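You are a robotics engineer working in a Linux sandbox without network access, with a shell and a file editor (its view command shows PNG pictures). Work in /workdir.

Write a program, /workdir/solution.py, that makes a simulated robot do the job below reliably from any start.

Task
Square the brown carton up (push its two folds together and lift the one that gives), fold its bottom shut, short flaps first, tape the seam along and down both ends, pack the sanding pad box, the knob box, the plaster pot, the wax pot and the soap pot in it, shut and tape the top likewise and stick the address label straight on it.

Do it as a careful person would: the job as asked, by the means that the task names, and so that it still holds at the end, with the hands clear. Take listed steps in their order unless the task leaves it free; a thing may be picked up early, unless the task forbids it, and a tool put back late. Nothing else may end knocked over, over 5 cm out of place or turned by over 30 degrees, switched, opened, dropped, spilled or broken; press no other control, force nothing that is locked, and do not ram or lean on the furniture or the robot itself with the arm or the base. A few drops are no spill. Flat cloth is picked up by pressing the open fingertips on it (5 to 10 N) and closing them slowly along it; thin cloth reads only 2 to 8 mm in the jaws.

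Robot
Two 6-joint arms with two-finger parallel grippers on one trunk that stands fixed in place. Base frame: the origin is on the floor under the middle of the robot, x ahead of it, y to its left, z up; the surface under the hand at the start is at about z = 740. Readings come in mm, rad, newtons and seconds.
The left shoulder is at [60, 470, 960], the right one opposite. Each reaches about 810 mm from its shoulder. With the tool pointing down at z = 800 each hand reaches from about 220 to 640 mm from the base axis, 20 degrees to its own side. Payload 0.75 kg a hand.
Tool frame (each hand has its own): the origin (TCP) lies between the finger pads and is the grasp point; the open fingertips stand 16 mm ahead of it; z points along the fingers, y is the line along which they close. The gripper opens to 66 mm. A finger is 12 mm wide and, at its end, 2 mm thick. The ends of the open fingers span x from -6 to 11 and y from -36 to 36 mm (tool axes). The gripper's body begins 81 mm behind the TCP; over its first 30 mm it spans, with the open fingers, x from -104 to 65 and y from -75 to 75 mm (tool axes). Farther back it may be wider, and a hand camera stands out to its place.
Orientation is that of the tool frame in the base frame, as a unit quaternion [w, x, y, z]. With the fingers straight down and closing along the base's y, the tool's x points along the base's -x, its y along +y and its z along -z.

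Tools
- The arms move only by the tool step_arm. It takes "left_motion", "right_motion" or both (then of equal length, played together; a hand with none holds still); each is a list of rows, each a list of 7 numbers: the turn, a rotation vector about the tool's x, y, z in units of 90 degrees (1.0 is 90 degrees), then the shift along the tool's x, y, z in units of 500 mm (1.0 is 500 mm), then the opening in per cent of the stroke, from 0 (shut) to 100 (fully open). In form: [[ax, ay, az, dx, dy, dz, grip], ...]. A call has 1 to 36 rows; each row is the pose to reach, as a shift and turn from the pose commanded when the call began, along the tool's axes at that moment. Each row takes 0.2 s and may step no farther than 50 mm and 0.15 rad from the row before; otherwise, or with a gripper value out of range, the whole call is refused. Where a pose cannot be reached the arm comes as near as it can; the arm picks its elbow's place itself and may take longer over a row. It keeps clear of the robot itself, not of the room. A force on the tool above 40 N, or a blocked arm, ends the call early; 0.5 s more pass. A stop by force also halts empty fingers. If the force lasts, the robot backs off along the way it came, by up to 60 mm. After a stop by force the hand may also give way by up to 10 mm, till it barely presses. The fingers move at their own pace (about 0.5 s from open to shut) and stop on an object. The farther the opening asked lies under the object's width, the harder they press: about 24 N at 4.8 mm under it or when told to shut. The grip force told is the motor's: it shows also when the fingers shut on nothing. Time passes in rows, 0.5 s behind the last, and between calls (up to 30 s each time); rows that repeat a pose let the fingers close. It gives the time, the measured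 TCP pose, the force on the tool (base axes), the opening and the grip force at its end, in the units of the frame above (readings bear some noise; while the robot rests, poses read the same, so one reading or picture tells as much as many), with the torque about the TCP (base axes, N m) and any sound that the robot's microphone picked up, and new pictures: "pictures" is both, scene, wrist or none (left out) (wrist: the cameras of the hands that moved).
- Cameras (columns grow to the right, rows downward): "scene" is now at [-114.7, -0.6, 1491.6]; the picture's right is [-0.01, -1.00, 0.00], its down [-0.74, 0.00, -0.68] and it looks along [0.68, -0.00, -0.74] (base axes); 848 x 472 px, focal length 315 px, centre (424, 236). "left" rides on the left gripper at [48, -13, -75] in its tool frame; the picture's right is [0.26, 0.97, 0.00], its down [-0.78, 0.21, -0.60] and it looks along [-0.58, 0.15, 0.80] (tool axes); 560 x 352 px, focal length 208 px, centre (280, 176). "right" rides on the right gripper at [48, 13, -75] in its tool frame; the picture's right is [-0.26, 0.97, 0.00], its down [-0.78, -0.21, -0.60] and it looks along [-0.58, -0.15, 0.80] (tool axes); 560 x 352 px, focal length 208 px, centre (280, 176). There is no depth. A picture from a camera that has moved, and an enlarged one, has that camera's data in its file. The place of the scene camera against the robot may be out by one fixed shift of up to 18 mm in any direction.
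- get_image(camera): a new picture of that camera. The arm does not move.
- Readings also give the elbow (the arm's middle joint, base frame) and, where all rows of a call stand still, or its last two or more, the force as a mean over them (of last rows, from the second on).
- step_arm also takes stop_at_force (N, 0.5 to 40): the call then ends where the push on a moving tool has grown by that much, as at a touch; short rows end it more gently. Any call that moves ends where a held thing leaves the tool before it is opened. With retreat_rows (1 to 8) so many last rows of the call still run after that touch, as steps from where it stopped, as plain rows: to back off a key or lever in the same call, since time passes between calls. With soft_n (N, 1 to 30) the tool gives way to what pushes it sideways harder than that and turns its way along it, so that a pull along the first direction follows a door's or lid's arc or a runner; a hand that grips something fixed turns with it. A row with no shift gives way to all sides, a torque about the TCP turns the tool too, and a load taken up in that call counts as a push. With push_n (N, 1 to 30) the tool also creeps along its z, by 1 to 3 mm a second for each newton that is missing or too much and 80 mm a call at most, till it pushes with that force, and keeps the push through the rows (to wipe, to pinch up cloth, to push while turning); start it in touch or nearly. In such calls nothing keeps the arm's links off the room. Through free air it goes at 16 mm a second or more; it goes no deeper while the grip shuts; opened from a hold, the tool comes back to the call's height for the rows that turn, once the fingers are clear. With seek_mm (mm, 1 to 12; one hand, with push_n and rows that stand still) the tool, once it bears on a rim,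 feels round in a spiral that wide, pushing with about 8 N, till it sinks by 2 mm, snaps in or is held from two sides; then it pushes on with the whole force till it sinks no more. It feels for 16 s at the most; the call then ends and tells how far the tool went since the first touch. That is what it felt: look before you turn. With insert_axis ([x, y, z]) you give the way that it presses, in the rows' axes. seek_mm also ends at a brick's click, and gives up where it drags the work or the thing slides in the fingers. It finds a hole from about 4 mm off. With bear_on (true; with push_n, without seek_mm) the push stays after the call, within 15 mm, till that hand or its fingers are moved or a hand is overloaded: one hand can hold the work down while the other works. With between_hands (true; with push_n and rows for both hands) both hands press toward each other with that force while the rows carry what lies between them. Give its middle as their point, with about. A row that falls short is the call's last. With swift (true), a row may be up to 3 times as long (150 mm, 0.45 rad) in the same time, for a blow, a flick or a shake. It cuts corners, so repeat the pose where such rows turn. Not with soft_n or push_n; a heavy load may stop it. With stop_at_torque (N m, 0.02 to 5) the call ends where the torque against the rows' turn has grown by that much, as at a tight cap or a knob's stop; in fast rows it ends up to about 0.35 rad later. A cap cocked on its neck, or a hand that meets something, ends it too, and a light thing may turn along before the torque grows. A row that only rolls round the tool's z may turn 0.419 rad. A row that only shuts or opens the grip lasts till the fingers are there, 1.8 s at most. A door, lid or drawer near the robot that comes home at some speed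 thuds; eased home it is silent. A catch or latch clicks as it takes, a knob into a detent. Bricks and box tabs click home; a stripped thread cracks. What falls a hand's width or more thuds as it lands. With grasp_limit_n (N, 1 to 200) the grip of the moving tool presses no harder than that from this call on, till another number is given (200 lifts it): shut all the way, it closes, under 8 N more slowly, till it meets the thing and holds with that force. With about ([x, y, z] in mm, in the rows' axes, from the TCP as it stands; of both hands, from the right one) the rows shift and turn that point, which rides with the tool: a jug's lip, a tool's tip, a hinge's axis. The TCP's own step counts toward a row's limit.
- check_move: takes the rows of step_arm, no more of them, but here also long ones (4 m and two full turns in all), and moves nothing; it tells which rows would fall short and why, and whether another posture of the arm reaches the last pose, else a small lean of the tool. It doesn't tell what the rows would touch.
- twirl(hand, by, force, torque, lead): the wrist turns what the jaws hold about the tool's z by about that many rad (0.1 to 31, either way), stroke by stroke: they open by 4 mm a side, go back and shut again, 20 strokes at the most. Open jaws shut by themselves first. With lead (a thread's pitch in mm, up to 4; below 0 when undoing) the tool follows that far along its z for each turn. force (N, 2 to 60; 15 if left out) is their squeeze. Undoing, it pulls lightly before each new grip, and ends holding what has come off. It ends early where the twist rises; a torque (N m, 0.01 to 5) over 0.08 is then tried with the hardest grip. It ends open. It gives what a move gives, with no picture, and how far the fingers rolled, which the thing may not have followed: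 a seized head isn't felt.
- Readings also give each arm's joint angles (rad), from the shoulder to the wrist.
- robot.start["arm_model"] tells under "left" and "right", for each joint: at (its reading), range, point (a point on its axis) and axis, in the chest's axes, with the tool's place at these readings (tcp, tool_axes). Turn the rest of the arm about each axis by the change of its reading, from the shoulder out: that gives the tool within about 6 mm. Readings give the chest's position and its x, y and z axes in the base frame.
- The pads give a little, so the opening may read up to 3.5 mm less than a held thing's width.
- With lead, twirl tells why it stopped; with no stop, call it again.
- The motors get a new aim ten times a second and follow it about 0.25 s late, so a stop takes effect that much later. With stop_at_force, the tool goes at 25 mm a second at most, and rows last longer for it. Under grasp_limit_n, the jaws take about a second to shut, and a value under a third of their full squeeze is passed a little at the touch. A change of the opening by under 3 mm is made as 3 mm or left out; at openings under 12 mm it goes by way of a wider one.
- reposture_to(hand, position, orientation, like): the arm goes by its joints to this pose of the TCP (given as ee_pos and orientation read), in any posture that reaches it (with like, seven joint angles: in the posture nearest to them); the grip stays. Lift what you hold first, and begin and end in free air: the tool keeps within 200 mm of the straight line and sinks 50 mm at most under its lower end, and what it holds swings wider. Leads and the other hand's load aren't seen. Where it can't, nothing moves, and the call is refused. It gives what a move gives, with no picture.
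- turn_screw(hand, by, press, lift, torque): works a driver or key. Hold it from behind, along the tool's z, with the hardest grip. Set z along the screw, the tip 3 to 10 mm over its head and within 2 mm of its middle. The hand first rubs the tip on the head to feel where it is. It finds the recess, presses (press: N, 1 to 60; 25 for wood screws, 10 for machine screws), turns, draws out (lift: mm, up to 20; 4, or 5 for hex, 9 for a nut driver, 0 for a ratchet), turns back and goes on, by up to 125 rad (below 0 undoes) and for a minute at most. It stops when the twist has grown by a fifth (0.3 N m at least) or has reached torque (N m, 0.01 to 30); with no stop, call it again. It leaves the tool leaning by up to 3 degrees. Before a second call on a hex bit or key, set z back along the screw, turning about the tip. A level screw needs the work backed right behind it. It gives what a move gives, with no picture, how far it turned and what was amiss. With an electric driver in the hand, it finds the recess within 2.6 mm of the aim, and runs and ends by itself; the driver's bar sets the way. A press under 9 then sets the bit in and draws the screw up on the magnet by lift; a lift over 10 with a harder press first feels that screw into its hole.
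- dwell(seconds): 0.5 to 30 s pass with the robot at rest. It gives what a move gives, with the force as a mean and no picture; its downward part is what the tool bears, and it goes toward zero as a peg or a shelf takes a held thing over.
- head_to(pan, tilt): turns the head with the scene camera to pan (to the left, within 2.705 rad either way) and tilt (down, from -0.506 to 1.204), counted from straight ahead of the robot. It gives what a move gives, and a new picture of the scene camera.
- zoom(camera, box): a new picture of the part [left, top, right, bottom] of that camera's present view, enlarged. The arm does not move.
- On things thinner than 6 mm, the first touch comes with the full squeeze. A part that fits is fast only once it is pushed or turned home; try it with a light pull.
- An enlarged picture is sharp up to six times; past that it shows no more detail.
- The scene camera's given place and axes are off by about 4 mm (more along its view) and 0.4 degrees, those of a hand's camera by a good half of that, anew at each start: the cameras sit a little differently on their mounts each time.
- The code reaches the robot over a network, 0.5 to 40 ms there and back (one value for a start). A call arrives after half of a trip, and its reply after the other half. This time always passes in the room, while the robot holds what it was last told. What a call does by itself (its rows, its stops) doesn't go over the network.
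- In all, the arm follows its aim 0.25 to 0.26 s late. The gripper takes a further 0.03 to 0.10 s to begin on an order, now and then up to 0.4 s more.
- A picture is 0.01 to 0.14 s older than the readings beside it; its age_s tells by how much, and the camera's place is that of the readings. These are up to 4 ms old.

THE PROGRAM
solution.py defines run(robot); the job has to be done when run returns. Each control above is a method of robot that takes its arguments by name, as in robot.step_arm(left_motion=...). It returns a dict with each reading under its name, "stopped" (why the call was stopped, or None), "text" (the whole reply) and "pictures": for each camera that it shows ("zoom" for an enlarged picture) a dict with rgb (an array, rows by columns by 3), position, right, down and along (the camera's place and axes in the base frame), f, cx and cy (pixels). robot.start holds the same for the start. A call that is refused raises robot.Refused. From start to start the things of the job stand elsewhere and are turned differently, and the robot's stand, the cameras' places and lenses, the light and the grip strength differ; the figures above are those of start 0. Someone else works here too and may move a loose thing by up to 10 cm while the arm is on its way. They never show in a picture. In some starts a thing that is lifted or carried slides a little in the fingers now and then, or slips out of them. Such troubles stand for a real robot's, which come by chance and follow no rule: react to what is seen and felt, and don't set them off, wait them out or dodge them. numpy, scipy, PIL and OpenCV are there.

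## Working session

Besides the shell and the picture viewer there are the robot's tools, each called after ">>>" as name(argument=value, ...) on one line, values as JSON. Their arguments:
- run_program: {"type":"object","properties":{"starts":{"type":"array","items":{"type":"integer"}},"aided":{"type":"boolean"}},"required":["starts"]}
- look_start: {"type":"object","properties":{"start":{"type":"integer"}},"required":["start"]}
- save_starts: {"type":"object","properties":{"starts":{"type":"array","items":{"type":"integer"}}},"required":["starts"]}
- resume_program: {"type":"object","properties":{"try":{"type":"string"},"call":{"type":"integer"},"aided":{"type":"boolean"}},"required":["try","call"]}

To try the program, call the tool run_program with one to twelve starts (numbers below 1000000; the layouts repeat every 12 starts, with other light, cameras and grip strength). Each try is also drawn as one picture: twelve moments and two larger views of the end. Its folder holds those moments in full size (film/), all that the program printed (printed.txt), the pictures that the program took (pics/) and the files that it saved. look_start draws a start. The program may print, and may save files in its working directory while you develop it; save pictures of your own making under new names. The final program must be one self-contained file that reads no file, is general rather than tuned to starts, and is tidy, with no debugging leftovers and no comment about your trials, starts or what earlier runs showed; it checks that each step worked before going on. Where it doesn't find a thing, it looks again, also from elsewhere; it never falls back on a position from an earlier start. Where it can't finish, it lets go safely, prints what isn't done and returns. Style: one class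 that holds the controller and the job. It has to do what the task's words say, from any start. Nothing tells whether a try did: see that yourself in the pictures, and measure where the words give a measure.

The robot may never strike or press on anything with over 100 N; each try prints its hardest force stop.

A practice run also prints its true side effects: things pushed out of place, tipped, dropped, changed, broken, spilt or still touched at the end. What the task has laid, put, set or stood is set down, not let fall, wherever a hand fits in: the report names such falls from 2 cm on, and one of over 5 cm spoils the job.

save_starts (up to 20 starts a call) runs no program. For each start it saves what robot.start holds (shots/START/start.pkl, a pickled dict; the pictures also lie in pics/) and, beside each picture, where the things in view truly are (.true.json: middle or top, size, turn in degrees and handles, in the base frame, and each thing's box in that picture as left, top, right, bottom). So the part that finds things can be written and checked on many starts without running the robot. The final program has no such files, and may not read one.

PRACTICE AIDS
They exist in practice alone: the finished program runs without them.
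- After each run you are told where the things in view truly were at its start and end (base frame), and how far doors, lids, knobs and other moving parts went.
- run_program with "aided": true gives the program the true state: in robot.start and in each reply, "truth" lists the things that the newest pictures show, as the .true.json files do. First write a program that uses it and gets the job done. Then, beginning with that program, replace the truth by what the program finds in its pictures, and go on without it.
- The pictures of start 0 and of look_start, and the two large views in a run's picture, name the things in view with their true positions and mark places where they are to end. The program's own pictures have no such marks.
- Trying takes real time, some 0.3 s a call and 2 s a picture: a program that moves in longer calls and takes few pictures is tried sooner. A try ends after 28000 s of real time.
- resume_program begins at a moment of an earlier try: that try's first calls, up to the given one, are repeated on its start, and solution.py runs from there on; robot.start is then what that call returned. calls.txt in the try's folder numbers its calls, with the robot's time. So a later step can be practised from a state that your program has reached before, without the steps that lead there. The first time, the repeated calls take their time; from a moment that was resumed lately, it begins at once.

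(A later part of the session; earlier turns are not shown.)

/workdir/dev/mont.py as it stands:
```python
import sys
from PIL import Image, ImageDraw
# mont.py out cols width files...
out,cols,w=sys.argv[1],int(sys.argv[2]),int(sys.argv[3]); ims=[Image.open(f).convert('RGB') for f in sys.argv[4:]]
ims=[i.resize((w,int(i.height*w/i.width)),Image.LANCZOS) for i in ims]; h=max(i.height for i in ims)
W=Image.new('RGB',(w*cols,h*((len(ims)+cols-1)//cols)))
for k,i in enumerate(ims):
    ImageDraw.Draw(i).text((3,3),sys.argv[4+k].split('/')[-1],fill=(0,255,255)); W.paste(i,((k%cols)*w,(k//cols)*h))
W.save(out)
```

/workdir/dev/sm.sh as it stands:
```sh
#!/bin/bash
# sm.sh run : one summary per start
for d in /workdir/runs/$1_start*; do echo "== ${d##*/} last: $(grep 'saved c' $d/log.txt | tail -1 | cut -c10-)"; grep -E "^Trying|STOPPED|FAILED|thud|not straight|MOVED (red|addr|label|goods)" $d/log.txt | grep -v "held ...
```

>>> run_program(starts=[50,51,52,53,54,55,56,57,58,59,60,61], aided=true)

```text
start 50: the program ran to its end; ended at 1154 s after 646 calls; force stops 0; side effects: none; picture: runs/077_start50/film.png
truly, at the start (base frame, mm): brown carton middle [419.0, 116.0, 742.0], turned -86.0 degrees; sanding pad box middle [608.0, 378.0, 766.0], turned 176.0 degrees; brown carton inside top [374.0, 112.0, 828.0], turned -86.0 degrees; knob box middle [659.0, 462.0, 769.0], turned 176.0 degrees; plaster pot middle [644.0, 285.0, 780.0], turned 176.0 degrees; wax pot middle [573.0, 468.0, 769.0], turned 176.0 degrees; soap pot middle [557.0, 291.0, 783.0], turned 176.0 degrees; address label middle [473.0, -455.0, 815.0], turned -82.0 degrees; brown carton back bottom flap middle [338.0, -61.0, 752.0], turned to 0.0 degrees (shut 90.0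, open 0.0); brown carton back wall middle [431.0, -54.0, 752.0], turned to 178.0 degrees (shut 90.0, open 0.0); brown carton front bottom flap middle [325.0, 109.0, 742.0], turned to 0.0 degrees (shut 90.0, open 0.0); brown carton back top flap middle [525.0, -47.0, 752.0], turned to 0.0 degrees (shut 90.0, open 0.0); brown carton left bottom flap middle [326.0, 144.0, 749.0], turned to 0.0 degrees (shut 90.0, open 0.0); brown carton left wall middle [416.0, 151.0, 749.0], turned to 2.0 degrees (shut 90.0, open 0.0); brown carton front top flap middle [512.0, 123.0, 742.0], turned to 0.0 degrees (shut 90.0, open 0.0); brown carton left top flap middle [506.0, 157.0, 749.0], turned to 0.0 degrees (shut 90.0, open 0.0)
truly, at the end (base frame, mm): brown carton middle [459.0, 36.0, 792.0], turned -31.0 degrees; soap pot middle [390.0, -70.0, 777.0], turned 77.0 degrees; address label middle [397.0, -79.0, 845.0], turned -120.0 degrees; label feeder middle [498.0, -452.0, 777.0], turned -82.0 degrees; red tape gun middle [422.0, -292.0, 769.0], turned 0.0 degrees
truly, parts that move: brown carton back bottom flap turns from 90 (shut) to 0 (open) degrees: 0 at the start, -8.3 to 90.3 on the way, 90 at the end; brown carton back wall turns from 90 (shut) to 0 (open) degrees: 178 at the start, 45 to 178 on the way, 90.4 at the end; brown carton front bottom flap turns from 90 (shut) to 0 (open) degrees: 0 at the start, -8.1 to 90.3 on the way, 90 at the end; brown carton back top flap turns from 90 (shut) to 0 (open) degrees: 0 at the start, -10.4 to 90.3 on the way, 89.9 at the end; brown carton left bottom flap turns from 90 (shut) to 0 (open) degrees: 0 at the start, -0.4 to 107.5 on the way, 89.7 at the end; brown carton left wall turns from 90 (shut) to 0 (open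) degrees: 2 at the start, 2 to 135 on the way, 89.6 at the end; brown carton front top flap turns from 90 (shut) to 0 (open) degrees: 0 at the start, -6.9 to 90.3 on the way, 90 at the end; brown carton left top flap turns from 90 (shut) to 0 (open) degrees: 0 at the start, -1 to 97.8 on the way, 89.7 at the end

start 51: the program ran to its end; ended at 1164 s after 651 calls; force stops 0; side effects: none; picture: runs/077_start51/film.png
truly, at the start (base frame, mm): brown carton middle [434.0, 100.0, 742.0], turned -78.0 degrees; sanding pad box middle [501.0, 392.0, 766.0], turned -116.0 degrees; brown carton inside top [390.0, 91.0, 828.0], turned -78.0 degrees; knob box middle [441.0, 470.0, 769.0], turned -116.0 degrees; plaster pot middle [600.0, 391.0, 780.0], turned -116.0 degrees; wax pot middle [403.0, 393.0, 769.0], turned -116.0 degrees; soap pot middle [562.0, 313.0, 783.0], turned -116.0 degrees; address label middle [471.0, -442.0, 815.0], turned -92.0 degrees; brown carton back bottom flap middle [378.0, -86.0, 752.0], turned to 0.0 degrees (shut 90.0, open 0.0); brown carton front bottom flap middle [342.0, 80.0, 742.0], turned to 0.0 degrees (shut 90.0, open 0.0); brown carton left bottom flap middle [338.0, 115.0, 749.0], turned to 0.0 degrees (shut 90.0, open 0.0); brown carton back wall middle [470.0, -66.0, 752.0], turned to 178.0 degrees (shut 90.0, open 0.0); brown carton left wall middle [426.0, 134.0, 749.0], turned to 2.0 degrees (shut 90.0, open 0.0); brown carton back top flap middle [561.0, -46.0, 752.0], turned to 0.0 degrees (shut 90.0, open 0.0); brown carton front top flap middle [525.0, 120.0, 742.0], turned to 0.0 degrees (shut 90.0, open 0.0); brown carton left top flap middle [514.0, 153.0, 749.0], turned to 0.0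 degrees (shut 90.0, open 0.0)
truly, at the end (base frame, mm): brown carton middle [451.0, 30.0, 792.0], turned -32.0 degrees; soap pot middle [377.0, -72.0, 777.0], turned 130.0 degrees; address label middle [394.0, -81.0, 845.0], turned -121.0 degrees; label feeder middle [497.0, -443.0, 777.0], turned -92.0 degrees; goods board middle [501.0, 392.0, 744.0], turned -116.0 degrees
truly, parts that move: brown carton back bottom flap turns from 90 (shut) to 0 (open) degrees: 0 at the start, -8.9 to 90.3 on the way, 90 at the end; brown carton front bottom flap turns from 90 (shut) to 0 (open) degrees: 0 at the start, -8.8 to 90.3 on the way, 90 at the end; brown carton left bottom flap turns from 90 (shut) to 0 (open) degrees: 0 at the start, -1.6 to 107 on the way, 89.7 at the end; brown carton back wall turns from 90 (shut) to 0 (open) degrees: 178 at the start, 45 to 178 on the way, 90.9 at the end; brown carton left wall turns from 90 (shut) to 0 (open) degrees: 2 at the start, 2 to 135 on the way, 89.1 at the end; brown carton back top flap turns from 90 (shut) to 0 (open) degrees: 0 at the start, -11.2 to 90.3 on the way, 89.9 at the end; brown carton front top flap turns from 90 (shut) to 0 (open) degrees: 0 at the start, -7.1 to 90.3 on the way, 90 at the end; brown carton left top flap turns from 90 (shut) to 0 (open) degrees: 0 at the start, -1.2 to 90 on the way, 89.7 at the end

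start 52: the simulator could not run this start; take another

start 53: the program ran to its end; ended at 1208 s after 656 calls; force stops 0; side effects: none; picture: runs/077_start53/film.png
truly, at the start (base frame, mm): sanding pad box middle [463.0, 427.0, 766.0], turned 1.0 degrees; brown carton inside top [426.0, 140.0, 828.0], turned -104.0 degrees; knob box middle [420.0, 338.0, 769.0], turned 1.0 degrees; plaster pot middle [419.0, 516.0, 780.0], turned 1.0 degrees; wax pot middle [506.0, 340.0, 769.0], turned 1.0 degrees; soap pot middle [506.0, 518.0, 783.0], turned 1.0 degrees; address label middle [358.0, -443.0, 815.0], turned -93.0 degrees; brown carton back bottom flap middle [337.0, -13.0, 752.0], turned to 0.0 degrees (shut 90.0, open 0.0); brown carton back wall middle [429.0, -36.0, 752.0], turned to 178.0 degrees (shut 90.0, open 0.0); brown carton back top flap middle [520.0, -58.0, 752.0], turned to 0.0 degrees (shut 90.0, open 0.0); brown carton front bottom flap middle [378.0, 152.0, 742.0], turned to 0.0 degrees (shut 90.0, open 0.0); brown carton left bottom flap middle [391.0, 185.0, 749.0], turned to 0.0 degrees (shut 90.0, open 0.0); brown carton left wall middle [478.0, 163.0, 749.0], turned to 2.0 degrees (shut 90.0, open 0.0); brown carton front top flap middle [561.0, 107.0, 742.0], turned to 0.0 degrees (shut 90.0, open 0.0); brown carton left top flap middle [565.0, 142.0, 749.0], turned to 0.0 degrees (shut 90.0, open 0.0); red tape gun middle [453.0, -270.0, 769.0], turned -4.0 degrees
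truly, at the end (base frame, mm): brown carton middle [455.0, 33.0, 792.0], turned -31.0 degrees; soap pot middle [383.0, -76.0, 777.0], turned -143.0 degrees; address label middle [400.0, -77.0, 845.0], turned -120.0 degrees; label feeder middle [384.0, -445.0, 777.0], turned -93.0 degrees; goods board middle [463.0, 427.0, 744.0], turned 1.0 degrees
truly, parts that move: brown carton back bottom flap turns from 90 (shut) to 0 (open) degrees: 0 at the start, -7.3 to 90.3 on the way, 90 at the end; brown carton back wall turns from 90 (shut) to 0 (open) degrees: 178 at the start, 45 to 178 on the way, 91.3 at the end; brown carton back top flap turns from 90 (shut) to 0 (open) degrees: 0 at the start, -9.8 to 90.3 on the way, 89.9 at the end; brown carton front bottom flap turns from 90 (shut) to 0 (open) degrees: 0 at the start, -7.8 to 90.3 on the way, 90 at the end; brown carton left bottom flap turns from 90 (shut) to 0 (open) degrees: 0 at the start, -1.1 to 107.3 on the way, 89.7 at the end; brown carton left wall turns from 90 (shut) to 0 (open) degrees: 2 at the start, 2 to 135 on the way, 88.7 at the end; brown carton front top flap turns from 90 (shut) to 0 (open) degrees: 0 at the start, -5.8 to 90.3 on the way, 90 at the end; brown carton left top flap turns from 90 (shut) to 0 (open) degrees: 0 at the start, -1.1 to 100.2 on the way, 89.7 at the end

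start 54: the program ran to its end; ended at 1160 s after 652 calls; force stops 0; side effects: none; picture: runs/077_start54/film.png
truly, at the start (base frame, mm): brown carton middle [435.0, 80.0, 742.0], turned -90.0 degrees; sanding pad box middle [567.0, 392.0, 766.0], turned 114.0 degrees; brown carton inside top [390.0, 80.0, 828.0], turned -90.0 degrees; knob box middle [665.0, 388.0, 769.0], turned 114.0 degrees; plaster pot middle [502.0, 317.0, 780.0], turned 114.0 degrees; wax pot middle [630.0, 466.0, 769.0], turned 114.0 degrees; soap pot middle [467.0, 396.0, 783.0], turned 114.0 degrees; address label middle [439.0, -445.0, 815.0], turned -90.0 degrees; brown carton back bottom flap middle [341.0, -90.0, 752.0], turned to 0.0 degrees (shut 90.0, open 0.0); brown carton back wall middle [435.0, -90.0, 752.0], turned to 178.0 degrees (shut 90.0, open 0.0); brown carton front bottom flap middle [341.0, 80.0, 742.0], turned to 0.0 degrees (shut 90.0, open 0.0); brown carton left bottom flap middle [345.0, 115.0, 749.0], turned to 0.0 degrees (shut 90.0, open 0.0); brown carton left wall middle [435.0, 115.0, 749.0], turned to 2.0 degrees (shut 90.0, open 0.0); brown carton back top flap middle [529.0, -90.0, 752.0], turned to 0.0 degrees (shut 90.0, open 0.0); brown carton front top flap middle [529.0, 80.0, 742.0], turned to 0.0 degrees (shut 90.0, open 0.0); brown carton left top flap middle [525.0, 115.0, 749.0], turned to 0.0 degrees (shut 90.0, open 0.0)
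truly, at the end (base frame, mm): brown carton middle [455.0, 31.0, 792.0], turned -32.0 degrees; soap pot middle [381.0, -77.0, 777.0], turned -15.0 degrees; address label middle [394.0, -85.0, 845.0], turned -122.0 degrees; label feeder middle [465.0, -445.0, 777.0], turned -90.0 degrees; red tape gun middle [453.0, -301.0, 769.0], turned -3.0 degrees
truly, parts that move: brown carton back bottom flap turns from 90 (shut) to 0 (open) degrees: 0 at the start, -7.8 to 90.3 on the way, 90 at the end; brown carton back wall turns from 90 (shut) to 0 (open) degrees: 178 at the start, 45 to 178 on the way, 89.8 at the end; brown carton front bottom flap turns from 90 (shut) to 0 (open) degrees: 0 at the start, -7.8 to 90.3 on the way, 90 at the end; brown carton left bottom flap turns from 90 (shut) to 0 (open) degrees: 0 at the start, -0.4 to 106.8 on the way, 89.7 at the end; brown carton left wall turns from 90 (shut) to 0 (open) degrees: 2 at the start, 2 to 135 on the way, 90.2 at the end; brown carton back top flap turns from 90 (shut) to 0 (open) degrees: 0 at the start, -10.1 to 90.3 on the way, 90 at the end; brown carton front top flap turns from 90 (shut) to 0 (open) degrees: 0 at the start, -6.3 to 90.3 on the way, 90 at the end; brown carton left top flap turns from 90 (shut) to 0 (open) degrees: 0 at the start, -0.9 to 103 on the way, 89.7 at the end

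start 55: the program ran to its end; ended at 1291 s after 721 calls; force stops 0; side effects: none; picture: runs/077_start55/film.png
truly, at the start (base frame, mm): brown carton middle [471.0, 67.0, 742.0], turned -107.0 degrees; sanding pad box middle [400.0, 382.0, 766.0], turned -179.0 degrees; brown carton inside top [429.0, 80.0, 828.0], turned -107.0 degrees; knob box middle [443.0, 471.0, 769.0], turned -179.0 degrees; plaster pot middle [443.0, 293.0, 780.0], turned -179.0 degrees; wax pot middle [357.0, 470.0, 769.0], turned -179.0 degrees; soap pot middle [356.0, 292.0, 783.0], turned -179.0 degrees; address label middle [447.0, -448.0, 815.0], turned -84.0 degrees; brown carton back bottom flap middle [332.0, -68.0, 752.0], turned to 0.0 degrees (shut 90.0, open 0.0); brown carton back wall middle [421.0, -96.0, 752.0], turned to 178.0 degrees (shut 90.0, open 0.0); brown carton front bottom flap middle [381.0, 94.0, 742.0], turned to 0.0 degrees (shut 90.0, open 0.0); brown carton left bottom flap middle [395.0, 127.0, 749.0], turned to 0.0 degrees (shut 90.0, open 0.0); brown carton left wall middle [481.0, 100.0, 749.0], turned to 2.0 degrees (shut 90.0, open 0.0); brown carton back top flap middle [511.0, -123.0, 752.0], turned to 0.0 degrees (shut 90.0, open 0.0); goods board middle [400.0, 382.0, 744.0], turned -179.0 degrees; brown carton front top flap middle [561.0, 39.0, 742.0], turned to 0.0 degrees (shut 90.0, open 0.0)
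truly, at the end (base frame, mm): brown carton middle [452.0, 32.0, 792.0], turned -31.0 degrees; soap pot middle [379.0, -75.0, 777.0], turned 68.0 degrees; address label middle [398.0, -79.0, 845.0], turned -120.0 degrees; label feeder middle [473.0, -445.0, 777.0], turned -84.0 degrees; goods board middle [400.0, 382.0, 744.0], turned -179.0 degrees; red tape gun middle [430.0, -299.0, 769.0], turned -4.0 degrees
truly, parts that move: brown carton back bottom flap turns from 90 (shut) to 0 (open) degrees: 0 at the start, -8.4 to 90.3 on the way, 90 at the end; brown carton back wall turns from 90 (shut) to 0 (open) degrees: 178 at the start, 45 to 178 on the way, 90.2 at the end; brown carton front bottom flap turns from 90 (shut) to 0 (open) degrees: 0 at the start, -9.2 to 90.3 on the way, 90 at the end; brown carton left bottom flap turns from 90 (shut) to 0 (open) degrees: 0 at the start, -0.4 to 107.4 on the way, 89.7 at the end; brown carton left wall turns from 90 (shut) to 0 (open) degrees: 2 at the start, 2 to 135 on the way, 89.8 at the end; brown carton back top flap turns from 90 (shut) to 0 (open) degrees: 0 at the start, -10.5 to 90.3 on the way, 89.9 at the end; brown carton front top flap turns from 90 (shut) to 0 (open) degrees: 0 at the start, -5.9 to 90.3 on the way, 90.1 at the end; brown carton left top flap turns from 90 (shut) to 0 (open) degrees: 0 at the start, -1.1 to 97.2 on the way, 89.8 at the end

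start 56: the program ran to its end; ended at 1229 s after 693 calls; force stops 0; side effects: none; picture: runs/077_start56/film.png
truly, at the start (base frame, mm): brown carton middle [464.0, 107.0, 742.0], turned -82.0 degrees; sanding pad box middle [569.0, 364.0, 766.0], turned 84.0 degrees; brown carton inside top [420.0, 101.0, 828.0], turned -82.0 degrees; knob box middle [652.0, 312.0, 769.0], turned 84.0 degrees; plaster pot middle [475.0, 332.0, 780.0], turned 84.0 degrees; wax pot middle [661.0, 397.0, 769.0], turned 84.0 degrees; soap pot middle [484.0, 418.0, 783.0], turned 84.0 degrees; address label middle [406.0, -450.0, 815.0], turned -83.0 degrees; brown carton back bottom flap middle [396.0, -75.0, 752.0], turned to 0.0 degrees (shut 90.0, open 0.0); brown carton front bottom flap middle [371.0, 94.0, 742.0], turned to 0.0 degrees (shut 90.0, open 0.0); brown carton left bottom flap middle [370.0, 129.0, 749.0], turned to 0.0 degrees (shut 90.0, open 0.0); brown carton back wall middle [488.0, -61.0, 752.0], turned to 178.0 degrees (shut 90.0, open 0.0); brown carton left wall middle [459.0, 142.0, 749.0], turned to 2.0 degrees (shut 90.0, open 0.0); brown carton back top flap middle [581.0, -48.0, 752.0], turned to 0.0 degrees (shut 90.0, open 0.0); brown carton front top flap middle [557.0, 120.0, 742.0], turned to 0.0 degrees (shut 90.0, open 0.0); brown carton left top flap middle [548.0, 155.0, 749.0], turned to 0.0 degrees (shut 90.0, open 0.0)
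truly, at the end (base frame, mm): brown carton middle [455.0, 29.0, 792.0], turned -32.0 degrees; soap pot middle [381.0, -74.0, 777.0], turned -74.0 degrees; address label middle [395.0, -78.0, 845.0], turned -120.0 degrees; label feeder middle [432.0, -447.0, 777.0], turned -83.0 degrees; red tape gun middle [425.0, -293.0, 769.0], turned 2.0 degrees
truly, parts that move: brown carton back bottom flap turns from 90 (shut) to 0 (open) degrees: 0 at the start, -7.9 to 90.3 on the way, 90 at the end; brown carton front bottom flap turns from 90 (shut) to 0 (open) degrees: 0 at the start, -9 to 90.3 on the way, 90 at the end; brown carton left bottom flap turns from 90 (shut) to 0 (open) degrees: 0 at the start, -0.4 to 107.4 on the way, 89.7 at the end; brown carton back wall turns from 90 (shut) to 0 (open) degrees: 178 at the start, 45 to 178 on the way, 90.3 at the end; brown carton left wall turns from 90 (shut) to 0 (open) degrees: 2 at the start, 2 to 135 on the way, 89.7 at the end; brown carton back top flap turns from 90 (shut) to 0 (open) degrees: 0 at the start, -10.9 to 90.3 on the way, 89.9 at the end; brown carton front top flap turns from 90 (shut) to 0 (open) degrees: 0 at the start, -6.1 to 90.3 on the way, 90 at the end; brown carton left top flap turns from 90 (shut) to 0 (open) degrees: 0 at the start, -0.8 to 94.3 on the way, 89.7 at the end

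start 57: the program ran to its end; ended at 1183 s after 652 calls; force stops 0; side effects: none; picture: runs/077_start57/film.png
truly, at the start (base frame, mm): sanding pad box middle [431.0, 379.0, 766.0], turned -166.0 degrees; brown carton inside top [354.0, 37.0, 828.0], turned -83.0 degrees; knob box middle [453.0, 475.0, 769.0], turned -166.0 degrees; plaster pot middle [493.0, 301.0, 780.0], turned -166.0 degrees; wax pot middle [370.0, 454.0, 769.0], turned -166.0 degrees; soap pot middle [408.0, 281.0, 783.0], turned -166.0 degrees; address label middle [330.0, -505.0, 815.0], turned -90.0 degrees; goods board middle [431.0, 379.0, 744.0], turned -166.0 degrees; brown carton back bottom flap middle [325.0, -137.0, 752.0], turned to 0.0 degrees (shut 90.0, open 0.0); brown carton front bottom flap middle [305.0, 31.0, 742.0], turned to 0.0 degrees (shut 90.0, open 0.0); brown carton left bottom flap middle [305.0, 67.0, 749.0], turned to 0.0 degrees (shut 90.0, open 0.0); brown carton back wall middle [418.0, -126.0, 752.0], turned to 178.0 degrees (shut 90.0, open 0.0); brown carton left wall middle [394.0, 77.0, 749.0], turned to 2.0 degrees (shut 90.0, open 0.0); brown carton back top flap middle [511.0, -115.0, 752.0], turned to 0.0 degrees (shut 90.0, open 0.0); brown carton front top flap middle [491.0, 53.0, 742.0], turned to 0.0 degrees (shut 90.0, open 0.0); brown carton left top flap middle [483.0, 88.0, 749.0], turned to 0.0 degrees (shut 90.0, open 0.0)
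truly, at the end (base frame, mm): brown carton middle [449.0, 25.0, 792.0], turned -30.0 degrees; soap pot middle [378.0, -85.0, 777.0], turned 82.0 degrees; address label middle [393.0, -84.0, 845.0], turned -119.0 degrees; label feeder middle [356.0, -505.0, 777.0], turned -90.0 degrees; goods board middle [431.0, 379.0, 744.0], turned -166.0 degrees; red tape gun middle [399.0, -330.0, 769.0], turned 7.0 degrees
truly, parts that move: brown carton back bottom flap turns from 90 (shut) to 0 (open) degrees: 0 at the start, -7.1 to 90.3 on the way, 90 at the end; brown carton front bottom flap turns from 90 (shut) to 0 (open) degrees: 0 at the start, -7.6 to 90.3 on the way, 90 at the end; brown carton left bottom flap turns from 90 (shut) to 0 (open) degrees: 0 at the start, -0.4 to 107.2 on the way, 89.7 at the end; brown carton back wall turns from 90 (shut) to 0 (open) degrees: 178 at the start, 45 to 178 on the way, 90.7 at the end; brown carton left wall turns from 90 (shut) to 0 (open) degrees: 2 at the start, 2 to 135 on the way, 89.3 at the end; brown carton back top flap turns from 90 (shut) to 0 (open) degrees: 0 at the start, -10.5 to 90.3 on the way, 89.9 at the end; brown carton front top flap turns from 90 (shut) to 0 (open) degrees: 0 at the start, -6.2 to 90.3 on the way, 90 at the end; brown carton left top flap turns from 90 (shut) to 0 (open) degrees: 0 at the start, -1.9 to 99.3 on the way, 89.7 at the end

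start 58: the program ran to its end; ended at 1162 s after 642 calls; force stops 0; side effects: none; picture: runs/077_start58/film.png
truly, at the start (base frame, mm): brown carton middle [435.0, 114.0, 742.0], turned -97.0 degrees; sanding pad box middle [390.0, 419.0, 766.0], turned -172.0 degrees; brown carton inside top [391.0, 120.0, 828.0], turned -97.0 degrees; knob box middle [422.0, 512.0, 769.0], turned -172.0 degrees; plaster pot middle [444.0, 335.0, 780.0], turned -172.0 degrees; wax pot middle [337.0, 500.0, 769.0], turned -172.0 degrees; soap pot middle [358.0, 323.0, 783.0], turned -172.0 degrees; address label middle [370.0, -449.0, 815.0], turned -99.0 degrees; brown carton back bottom flap middle [320.0, -42.0, 752.0], turned to 0.0 degrees (shut 90.0, open 0.0); brown carton back wall middle [413.0, -54.0, 752.0], turned to 178.0 degrees (shut 90.0, open 0.0); brown carton front bottom flap middle [342.0, 127.0, 742.0], turned to 0.0 degrees (shut 90.0, open 0.0); brown carton left bottom flap middle [350.0, 161.0, 749.0], turned to 0.0 degrees (shut 90.0, open 0.0); brown carton left wall middle [440.0, 149.0, 749.0], turned to 2.0 degrees (shut 90.0, open 0.0); brown carton back top flap middle [506.0, -66.0, 752.0], turned to 0.0 degrees (shut 90.0, open 0.0); brown carton front top flap middle [528.0, 102.0, 742.0], turned to 0.0 degrees (shut 90.0, open 0.0); brown carton left top flap middle [529.0, 138.0, 749.0], turned to 0.0 degrees (shut 90.0, open 0.0)
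truly, at the end (base frame, mm): soap pot middle [375.0, -71.0, 777.0], turned 72.0 degrees; address label middle [395.0, -78.0, 845.0], turned -117.0 degrees; label feeder middle [395.0, -453.0, 777.0], turned -99.0 degrees; goods board middle [390.0, 419.0, 744.0], turned -172.0 degrees; red tape gun middle [426.0, -278.0, 769.0], turned -6.0 degrees
truly, parts that move: brown carton back bottom flap turns from 90 (shut) to 0 (open) degrees: 0 at the start, -6.9 to 90.3 on the way, 90 at the end; brown carton back wall turns from 90 (shut) to 0 (open) degrees: 178 at the start, 45 to 178 on the way, 90.4 at the end; brown carton front bottom flap turns from 90 (shut) to 0 (open) degrees: 0 at the start, -8.1 to 90.3 on the way, 90 at the end; brown carton left bottom flap turns from 90 (shut) to 0 (open) degrees: 0 at the start, -1.2 to 107.9 on the way, 89.7 at the end; brown carton left wall turns from 90 (shut) to 0 (open) degrees: 2 at the start, 2 to 135 on the way, 89.6 at the end; brown carton back top flap turns from 90 (shut) to 0 (open) degrees: 0 at the start, -10.3 to 90.3 on the way, 89.9 at the end; brown carton front top flap turns from 90 (shut) to 0 (open) degrees: 0 at the start, -7.2 to 90.3 on the way, 90 at the end; brown carton left top flap turns from 90 (shut) to 0 (open) degrees: 0 at the start, -1.6 to 98.5 on the way, 89.7 at the end

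start 59: the program ran to its end; ended at 1229 s after 675 calls; force stops 0; side effects: none; picture: runs/077_start59/film.png
truly, at the start (base frame, mm): brown carton middle [453.0, 77.0, 742.0], turned -96.0 degrees; sanding pad box middle [461.0, 391.0, 766.0], turned 32.0 degrees; brown carton inside top [409.0, 82.0, 828.0], turned -96.0 degrees; knob box middle [470.0, 293.0, 769.0], turned 32.0 degrees; plaster pot middle [378.0, 446.0, 780.0], turned 32.0 degrees; wax pot middle [543.0, 338.0, 769.0], turned 32.0 degrees; soap pot middle [452.0, 491.0, 783.0], turned 32.0 degrees; address label middle [414.0, -449.0, 815.0], turned -93.0 degrees; brown carton back bottom flap middle [341.0, -82.0, 752.0], turned to 0.0 degrees (shut 90.0, open 0.0); brown carton front bottom flap middle [360.0, 87.0, 742.0], turned to 0.0 degrees (shut 90.0, open 0.0); brown carton left bottom flap middle [368.0, 122.0, 749.0], turned to 0.0 degrees (shut 90.0, open 0.0); brown carton back wall middle [435.0, -92.0, 752.0], turned to 178.0 degrees (shut 90.0, open 0.0); brown carton left wall middle [457.0, 112.0, 749.0], turned to 2.0 degrees (shut 90.0, open 0.0); goods board middle [461.0, 391.0, 744.0], turned 32.0 degrees; brown carton back top flap middle [528.0, -102.0, 752.0], turned to 0.0 degrees (shut 90.0, open 0.0); brown carton front top flap middle [546.0, 67.0, 742.0], turned to 0.0 degrees (shut 90.0, open 0.0)
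truly, at the end (base frame, mm): brown carton middle [453.0, 30.0, 792.0], turned -29.0 degrees; soap pot middle [382.0, -79.0, 778.0], turned -36.0 degrees; address label middle [398.0, -89.0, 845.0], turned -120.0 degrees; label feeder middle [440.0, -450.0, 777.0], turned -93.0 degrees; goods board middle [461.0, 391.0, 744.0], turned 32.0 degrees; red tape gun middle [408.0, -302.0, 769.0], turned -1.0 degrees
truly, parts that move: brown carton back bottom flap turns from 90 (shut) to 0 (open) degrees: 0 at the start, -6.4 to 90.3 on the way, 90 at the end; brown carton front bottom flap turns from 90 (shut) to 0 (open) degrees: 0 at the start, -7.7 to 90.3 on the way, 90 at the end; brown carton left bottom flap turns from 90 (shut) to 0 (open) degrees: 0 at the start, -0.2 to 107.1 on the way, 89.7 at the end; brown carton back wall turns from 90 (shut) to 0 (open) degrees: 178 at the start, 45 to 178 on the way, 90.7 at the end; brown carton left wall turns from 90 (shut) to 0 (open) degrees: 2 at the start, 2 to 135 on the way, 89.3 at the end; brown carton back top flap turns from 90 (shut) to 0 (open) degrees: 0 at the start, -9.3 to 90.3 on the way, 89.9 at the end; brown carton front top flap turns from 90 (shut) to 0 (open) degrees: 0 at the start, -5.6 to 90.3 on the way, 90 at the end; brown carton left top flap turns from 90 (shut) to 0 (open) degrees: 0 at the start, -0.7 to 106.8 on the way, 89.7 at the end

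start 60: the program ran to its end; ended at 1241 s after 691 calls; force stops 0; side effects: none; picture: runs/077_start60/film.png
truly, at the start (base frame, mm): sanding pad box middle [494.0, 369.0, 766.0], turned 124.0 degrees; brown carton inside top [384.0, 61.0, 828.0], turned -74.0 degrees; knob box middle [591.0, 381.0, 769.0], turned 124.0 degrees; plaster pot middle [442.0, 284.0, 780.0], turned 124.0 degrees; wax pot middle [543.0, 453.0, 769.0], turned 124.0 degrees; soap pot middle [394.0, 357.0, 783.0], turned 124.0 degrees; address label middle [449.0, -447.0, 815.0], turned -85.0 degrees; goods board middle [494.0, 369.0, 744.0], turned 124.0 degrees; brown carton front bottom flap middle [337.0, 47.0, 742.0], turned to 0.0 degrees (shut 90.0, open 0.0); brown carton back bottom flap middle [383.0, -116.0, 752.0], turned to 0.0 degrees (shut 90.0, open 0.0); brown carton left bottom flap middle [331.0, 82.0, 749.0], turned to 0.0 degrees (shut 90.0, open 0.0); brown carton left top flap middle [504.0, 131.0, 749.0], turned to 0.0 degrees (shut 90.0, open 0.0); brown carton back wall middle [473.0, -91.0, 752.0], turned to 178.0 degrees (shut 90.0, open 0.0); brown carton left wall middle [418.0, 106.0, 749.0], turned to 2.0 degrees (shut 90.0, open 0.0); brown carton front top flap middle [518.0, 98.0, 742.0], turned to 0.0 degrees (shut 90.0, open 0.0); brown carton back top flap middle [564.0, -66.0, 752.0], turned to 0.0 degrees (shut 90.0, open 0.0)
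truly, at the end (base frame, mm): brown carton middle [450.0, 25.0, 792.0], turned -31.0 degrees; soap pot middle [375.0, -83.0, 777.0], turned 10.0 degrees; address label middle [390.0, -92.0, 845.0], turned -121.0 degrees; label feeder middle [475.0, -445.0, 777.0], turned -85.0 degrees; goods board middle [494.0, 369.0, 744.0], turned 124.0 degrees
truly, parts that move: brown carton front bottom flap turns from 90 (shut) to 0 (open) degrees: 0 at the start, -7.2 to 90.3 on the way, 90 at the end; brown carton back bottom flap turns from 90 (shut) to 0 (open) degrees: 0 at the start, -7.4 to 90.3 on the way, 90 at the end; brown carton left bottom flap turns from 90 (shut) to 0 (open) degrees: 0 at the start, -1.5 to 106.9 on the way, 89.7 at the end; brown carton left top flap turns from 90 (shut) to 0 (open) degrees: 0 at the start, -0.6 to 93.5 on the way, 89.7 at the end; brown carton back wall turns from 90 (shut) to 0 (open) degrees: 178 at the start, 45 to 178 on the way, 91.4 at the end; brown carton left wall turns from 90 (shut) to 0 (open) degrees: 2 at the start, 2 to 135 on the way, 88.6 at the end; brown carton front top flap turns from 90 (shut) to 0 (open) degrees: 0 at the start, -5.6 to 90.3 on the way, 90 at the end; brown carton back top flap turns from 90 (shut) to 0 (open) degrees: 0 at the start, -9.8 to 90.3 on the way, 89.9 at the end

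start 61: the program ran to its end; ended at 1575 s after 898 calls; force stops 0; side effects: none; picture: runs/077_start61/film.png
truly, at the start (base frame, mm): brown carton middle [484.0, 84.0, 742.0], turned -88.0 degrees; sanding pad box middle [564.0, 388.0, 766.0], turned 111.0 degrees; brown carton inside top [440.0, 82.0, 828.0], turned -88.0 degrees; knob box middle [662.0, 378.0, 769.0], turned 111.0 degrees; plaster pot middle [495.0, 316.0, 780.0], turned 111.0 degrees; wax pot middle [632.0, 458.0, 769.0], turned 111.0 degrees; soap pot middle [464.0, 398.0, 783.0], turned 111.0 degrees; address label middle [457.0, -440.0, 815.0], turned -95.0 degrees; brown carton back bottom flap middle [397.0, -89.0, 752.0], turned to 0.0 degrees (shut 90.0, open 0.0); brown carton front bottom flap middle [391.0, 80.0, 742.0], turned to 0.0 degrees (shut 90.0, open 0.0); brown carton left bottom flap middle [393.0, 116.0, 749.0], turned to 0.0 degrees (shut 90.0, open 0.0); brown carton back wall middle [491.0, -86.0, 752.0], turned to 178.0 degrees (shut 90.0, open 0.0); brown carton left wall middle [483.0, 119.0, 749.0], turned to 2.0 degrees (shut 90.0, open 0.0); brown carton back top flap middle [585.0, -82.0, 752.0], turned to 0.0 degrees (shut 90.0, open 0.0); brown carton front top flap middle [578.0, 88.0, 742.0], turned to 0.0 degrees (shut 90.0, open 0.0); brown carton left top flap middle [573.0, 123.0, 749.0], turned to 0.0 degrees (shut 90.0, open 0.0)
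truly, at the end (base frame, mm): brown carton middle [455.0, 34.0, 792.0], turned -30.0 degrees; soap pot middle [387.0, -69.0, 777.0], turned 133.0 degrees; address label middle [402.0, -76.0, 845.0], turned -119.0 degrees; label feeder middle [483.0, -442.0, 777.0], turned -95.0 degrees
truly, parts that move: brown carton back bottom flap turns from 90 (shut) to 0 (open) degrees: 0 at the start, -7.6 to 90.3 on the way, 90 at the end; brown carton front bottom flap turns from 90 (shut) to 0 (open) degrees: 0 at the start, -8.6 to 90.3 on the way, 90 at the end; brown carton left bottom flap turns from 90 (shut) to 0 (open) degrees: 0 at the start, -0.8 to 107.3 on the way, 89.7 at the end; brown carton back wall turns from 90 (shut) to 0 (open) degrees: 178 at the start, 45 to 178 on the way, 91.1 at the end; brown carton left wall turns from 90 (shut) to 0 (open) degrees: 2 at the start, 2 to 135 on the way, 88.9 at the end; brown carton back top flap turns from 90 (shut) to 0 (open) degrees: 0 at the start, -10 to 90.3 on the way, 90 at the end; brown carton front top flap turns from 90 (shut) to 0 (open) degrees: 0 at the start, -8 to 90.3 on the way, 89.9 at the end; brown carton left top flap turns from 90 (shut) to 0 (open) degrees: 0 at the start, -1.1 to 94.5 on the way, 89.7 at the end
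```

```bash
cd /workdir; dev/sm.sh 077 2>&1; for d in runs/077_start*; do echo -n "${d##*t}: "; grep -E "fold_short_flaps:(32|37)" $d/log.txt | sed -E 's/.*\|\| //; s/ (bb|lb|rb)(90|-1\.[0-9])//g; s/ ft[-0-9.]+//; s/\/90//; s/\([0-9,-]*\)//' | tr '\n' '|'; echo; done; for d in runs/077_start*; do echo -n "${d##*t}: "; grep -E "tape [LR]" $d/log.txt | awk '{s=$3; sub(/^\.*/,"",s); n=gsub(/#/,"#",s); printf "%s%d ", $2, 4*n}'; echo; done
```

```text
== 077_start50 last: c15 at call 646 t 1153.4 wall 2652
== 077_start51 last: c15 at call 651 t 1163.3 wall 2666
== 077_start52 last: c13 at call 643 t 1129.9 wall 2666
Trying to shut and tape the top: the tape gun is not seen in the hand.
== 077_start53 last: c15 at call 656 t 1207.3 wall 2951
Trying to shut and tape the top: the long flaps are not shut.
== 077_start54 last: c15 at call 652 t 1159.6 wall 3056
== 077_start55 last: c15 at call 721 t 1290.9 wall 3075
== 077_start56 last: c15 at call 693 t 1228.5 wall 2770
Trying to pack the wax pot: the wax pot is no longer where it was seen.
== 077_start57 last: c15 at call 652 t 1182.5 wall 2841
== 077_start58 last: c15 at call 642 t 1161.0 wall 2869
== 077_start59 last: c15 at call 675 t 1228.2 wall 2961
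== 077_start60 last: c15 at call 691 t 1240.5 wall 2839
   [83] MOVED red tape gun (452,-283,769) 5.0 -> (459,-288,769) 5.0 0
== 077_start61 last: c15 at call 898 t 1574.1 wall 3596
Trying to shut and tape the top: tape is missing on the left end.
Trying to shut and tape the top: tape is missing on the left end.
50: -39 fb76 lb88 lw92 rb105|-39 fb43 lb85 lw92 rb89|-39 bt77 lt89 lw90 rt103|-39 bt43 lt86 lw90 rt87|
51: -42 fb79 lb89 lw92 rb105|-42 fb44 lb85 lw92 rb89|-41 bt75 lt89 lw89 rt102|-40 bt41 lt86 lw89 rt88|
52: -39 fb75 lb89 lw91 rb105|-41 fb42 lb84 lw92 rb89|-41 bt80 lt89 lw88 rt101|-30 bt45 lt85 lw88 rt88|
53: -40 fb78 lb89 lw92 rb105|-41 fb44 lb85 lw92 rb89|-42 bt75 lt88 lw89 rt102|-42 bt42 lt85 lw89 rt88|
54: -39 fb76 lb89 lw92 rb105|-39 fb43 lb84 lw92 rb89|-38 bt75 lt89 lw90 rt103|-38 bt42 lt87 lw90 rt86|
55: -40 fb78 lb89 lw92 rb105|-40 fb44 lb85 lw92 rb89|-38 bt74 lt89 lw90 rt102|-37 bt41 lt86 lw90 rt87|
56: -42 fb78 lb88 lw92 rb105|-42 fb44 lb85 lw92 rb89|-40 bt76 lt89 lw90 rt103|-39 bt42 lt86 lw90 rt87|
57: -42 fb78 lb89 lw92 rb105|-43 fb44 lb85 lw92 rb89|-41 bt74 lt89 lw89 rt101|-29 bt41 lt86 lw89 rt87|
58: -40 fb77 lb88 lw92 rb105|-39 fb44 lb85 lw92 rb89|-39 bt77 lt89 lw90 rt102|-26 bt43 lt86 lw90 rt87|
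59: -40 fb77 lb88 lw92 rb105|-40 fb43 lb85 lw92 rb89|-40 bt76 lt89 lw89 rt102|-28 bt42 lt86 lw89 rt87|
60: -39 fb78 lb89 lw91 rb105|-39 fb44 lb86 lw91 rb88|-42 bt74 lt88 lw88 rt100|-29 bt40 lt85 lw89 rt88|
61: -42 fb78 lb89 lw92 rb105|-42 fb44 lb85 lw92 rb89|-40 bt76 lt89 lw89 rt102|-28 bt42 lt85 lw89 rt88|
50: L56 R64 L68 R68 
51: L52 R68 L68 R68 
52: L60 R60 L68 R68 
53: L52 R64 L68 R68 
54: L56 R68 L68 R68 
55: L52 R68 L68 R68 
56: L52 R68 L68 R68 
57: L56 R68 L68 R68 
58: L52 R64 L68 R68 
59: L60 R56 L68 R68 
60: L52 R64 L68 R68 
61: L64 R60 L64 L64 L68 R68 
```

View /workdir/runs/077_start61/film.png

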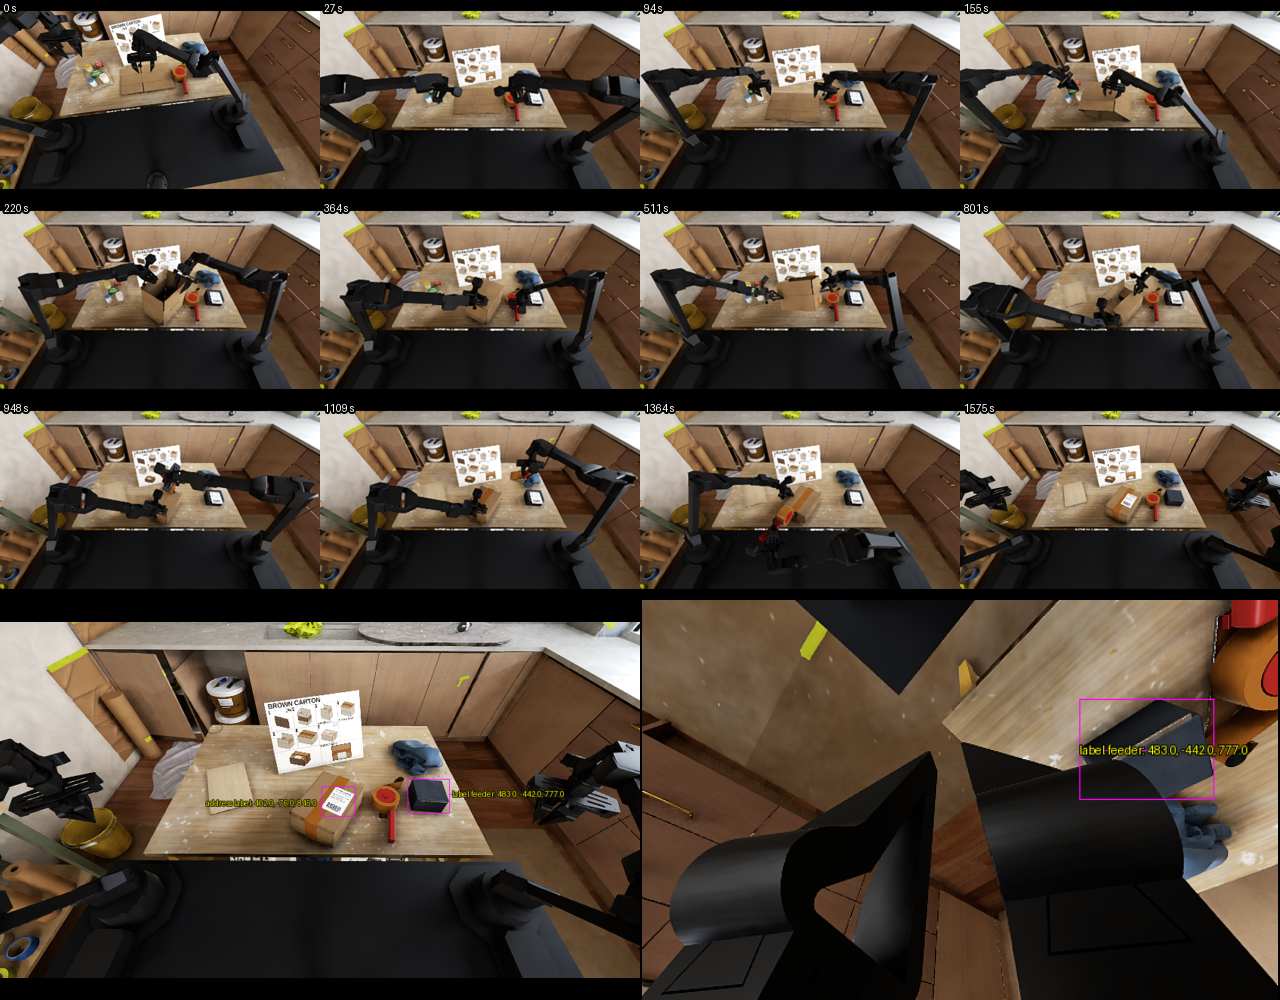

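```bash
cd /workdir && tail -12 runs/077_start52/log.txt | cut -c1-200; tail -5 runs/077_start52/calls.txt 2>/dev/null| cut -c1-200; ls runs/077_start52 | grep -v -E "jpg|png|view|pose|pkl"; echo; grep -B6 -A3 "not seen in the hand" runs/077_start52/log.txt | sed -E 's/ e\([^)]*\)[0-9]+d//g' | cut -c1-200; echo; grep -E "tape [LR]|Trying" runs/077_start61/log.txt; grep -E "tape [LR]" runs/077_start5[0-3]/log.txt | cut -c14- | tail -8; echo; grep -B8 -A4 "long flaps are not shut" runs/077_start53/log.txt | sed -E 's/ e\([^)]*\)[0-9]+d//g' | cut -c1-220
```

```text
      tape S #######################################
      tape L #################
      tape R #################
== saved c13 at call 643 t 1129.9 wall 2666
== step 14 lay the label on the carton
[644] see carton (410,-42)-29.6 0.50  | true (417,-45)-30.0
[645] see label (491,-506)-3.7 0.77  | true (494,-502)-94.0
      check [-0.7  0. ] 0.52
      check [-4.  -2.7] 0.00
[662] unmoved lay_label 0.41 0.41
[665] see label (408,-71)-28.6 0.80  | true (410,-72)-119.0
[667] see label (398,-84)-30.6 0.74  | true (400,-85)-120.0
log.txt
pics
printed.txt
solution.py

      gap seen False
[497] see tape gun (425,-329)-0.8 0.51  | true (429,-329)0.0
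      check [-0.7  0.7] 0.82
[515] draw_tape:20 | r(172,-5,128) F(-2,-2,-2) w22 || (456,27,792)-30/90 bb90 bt90 ft90 lb90 lt90 lw88 ROL(170,-123,190)
[517] draw_tape:24 | r(172,-4,86) F(11,6,-3) w22 || (456,27,792)-30/90 bb90 bt90 ft90 lb90 lt90 lw88 ROL(171,-121,146)
[520] held 47.5 (47,-18,31) 0.35 | true 1.3 (49,-22,-5)
Trying to shut and tape the top: the tape gun is not seen in the hand.
[520] withdraw:0 | l(-62,-7,111) F(-0,-1,20) w52 | r(172,-4,86) F(10,5,-3) w22 || (456,27,792)-30/90 bb90 bt90 ft90 lb90 lt90 lw88
[537] withdraw:1 | l(-481,418,256) F(1,-0,-1) w52 | r(74,-542,259) F(3,-1,1) w47 || (456,27,792)-30/90 
[539] see carton (406,-47)-29.6 0.42  | true (413,-48)-30.0

      tape L ################.
      tape R ###############..
      tape L #########.#######
Trying to shut and tape the top: tape is missing on the left end.
      tape L #########.#######
Trying to shut and tape the top: tape is missing on the left end.
      tape L #################
      tape R #################
t52/log.txt:      tape L ###############..
t52/log.txt:      tape R ###############..
t52/log.txt:      tape L #################
t52/log.txt:      tape R #################
t53/log.txt:      tape L #############....
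t53/log.txt:      tape R ################.
t53/log.txt:      tape L #################
t53/log.txt:      tape R #################

   [473] MOVED knob box (451,-81,801) 140.0 -> (467,-81,801) 149.0 0
   [473] MOVED plaster pot (420,3,774) -18.0 -> (424,-2,774) -10.0 0
   [473] MOVED wax pot (348,2,767) -34.0 -> (353,-15,767) -25.0 0
   [473] MOVED soap pot (363,-66,777) -153.0 -> (378,-79,777) -144.0 0
[477] see carton (402,-53)-30.9 0.48  | true (406,-46)-31.0
[481] unmoved shut_long_flaps 0.44 0.44
[491] see carton (407,-44)-30.5 0.47  | true (406,-46)-31.0
      gap seen True
Trying to shut and tape the top: the long flaps are not shut.
[492] withdraw:0 | l(-55,-11,110) F(-1,-2,22) w52 | r(88,-542,257) F(3,-2,1) w0 || (450,29,792)-31/90 bb90 bt90 fb90 ft90 lb90 lt90 lw89
[498] withdraw:1 | l(-475,416,255) F(3,1,2) w52 | r(88,-543,256) F(-1,-2,1) w33 || (450,29,792)-31/90 
[500] see carton (415,-46)-30.5 0.45  | true (405,-45)-31.0
[506] unmoved shut_long_flaps 0.40 0.40
```

```bash
cd /workdir && cat runs/077_start52/printed.txt | tail -5; for s in 58 59; do awk '/step 12/{f=1} f' runs/077_start$s/log.txt | grep -E "fold_short_flaps:|see carton" | sed -E 's/ e\([^)]*\)[0-9]+d//g; s/ (bb|lb|rb|fb)90//g' | cut -c1-190 | sed -n '6,14p'; echo; done; ls runs/077_start58/*fold* | tail -6; ls runs/077_start61/*tapeL.png
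```

```text
[450] fold_short_flaps:31 | l(-133,-61,140) F(2,-5,-4) w66 || (454,38,792)-39/90 bt59 ft-1.4 lt88 lw90 rt93
[452] fold_short_flaps:32 | r(85,-39,107) F(-4,2,6) w26 || (454,37,792)-39/90 bt77 lt89 lw90 rt102
[455] fold_short_flaps:34 | r(81,-59,128) F(9,5,-3) w66 || (426,33,792)-26/90 bt43 lt86 lw90 rt87
[457] fold_short_flaps:35 | r(139,-62,142) F(-12,-4,1) w66 || (426,33,792)-26/90 bt43 lt86 lw90 rt87
[459] fold_short_flaps:36 | l(-141,-54,229) F(0,1,-3) w66 | r(141,-55,231) F(6,3,-1) w66 || (426,33,792)-26/90 bt43 ft-1.3 lt86 lw90 rt87
[461] fold_short_flaps:37 | l(-206,-22,252) F(1,-4,0) w66 | r(164,-130,251) F(10,3,-1) w66 || (426,33,792)-26/90 bt43 ft-1.3 lt86 lw90 rt87
[464] see carton (384,-48)-25.7 0.50  | true (388,-46)-26.0
[467] see carton (384,-47)-25.4 0.51  | true (388,-46)-26.0
[477] see carton (397,-51)-30.3 0.48  | true (404,-44)-29.0

[460] fold_short_flaps:31 | l(-136,-61,140) F(2,-5,-4) w66 || (458,28,792)-40/90 bt61 ft-1.4 lt88 lw89 rt98
[462] fold_short_flaps:32 | r(82,-39,108) F(-10,-2,12) w28 || (458,28,792)-40/90 bt76 lt89 lw89 rt102
[465] fold_short_flaps:34 | r(82,-58,129) F(7,3,-1) w66 || (434,24,792)-28/90 bt43 lt86 lw89 rt87
[467] fold_short_flaps:35 | r(138,-62,138) F(-11,-3,-0) w66 || (434,24,792)-28/90 bt42 lt86 lw89 rt87
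[469] fold_short_flaps:36 | l(-141,-54,230) F(1,-0,-4) w66 | r(139,-58,227) F(-1,0,-3) w66 || (434,24,792)-28/90 bt42 ft-1.4 lt86 lw89 rt87
[471] fold_short_flaps:37 | l(-208,-22,254) F(1,-6,0) w66 | r(165,-127,250) F(9,2,1) w66 || (434,24,792)-28/90 bt42 ft-1.4 lt86 lw89 rt87
[474] see carton (388,-55)-27.7 0.47  | true (394,-54)-28.0
[477] see carton (390,-57)-26.3 0.46  | true (394,-54)-28.0
[488] see carton (398,-50)-31.1 0.44  | true (408,-45)-30.0

runs/077_start58/451_fold_31.jpg
runs/077_start58/453_fold_32.jpg
runs/077_start58/456_fold_34.jpg
runs/077_start58/458_fold_35.jpg
runs/077_start58/460_fold_36.jpg
runs/077_start58/462_fold_37.jpg
runs/077_start61/267_tapeL.png
runs/077_start61/599_tapeL.png
runs/077_start61/718_tapeL.png
runs/077_start61/835_tapeL.png
```

```bash
cd /workdir && python dev/mont.py tmp/m.png 2 620 runs/077_start58/453_fold_32.jpg runs/077_start58/456_fold_34.jpg runs/077_start61/599_tapeL.png runs/077_start61/718_tapeL.png runs/077_start61/835_tapeL.png runs/077_start61/267_tapeL.png
```

```text
(no output)
```

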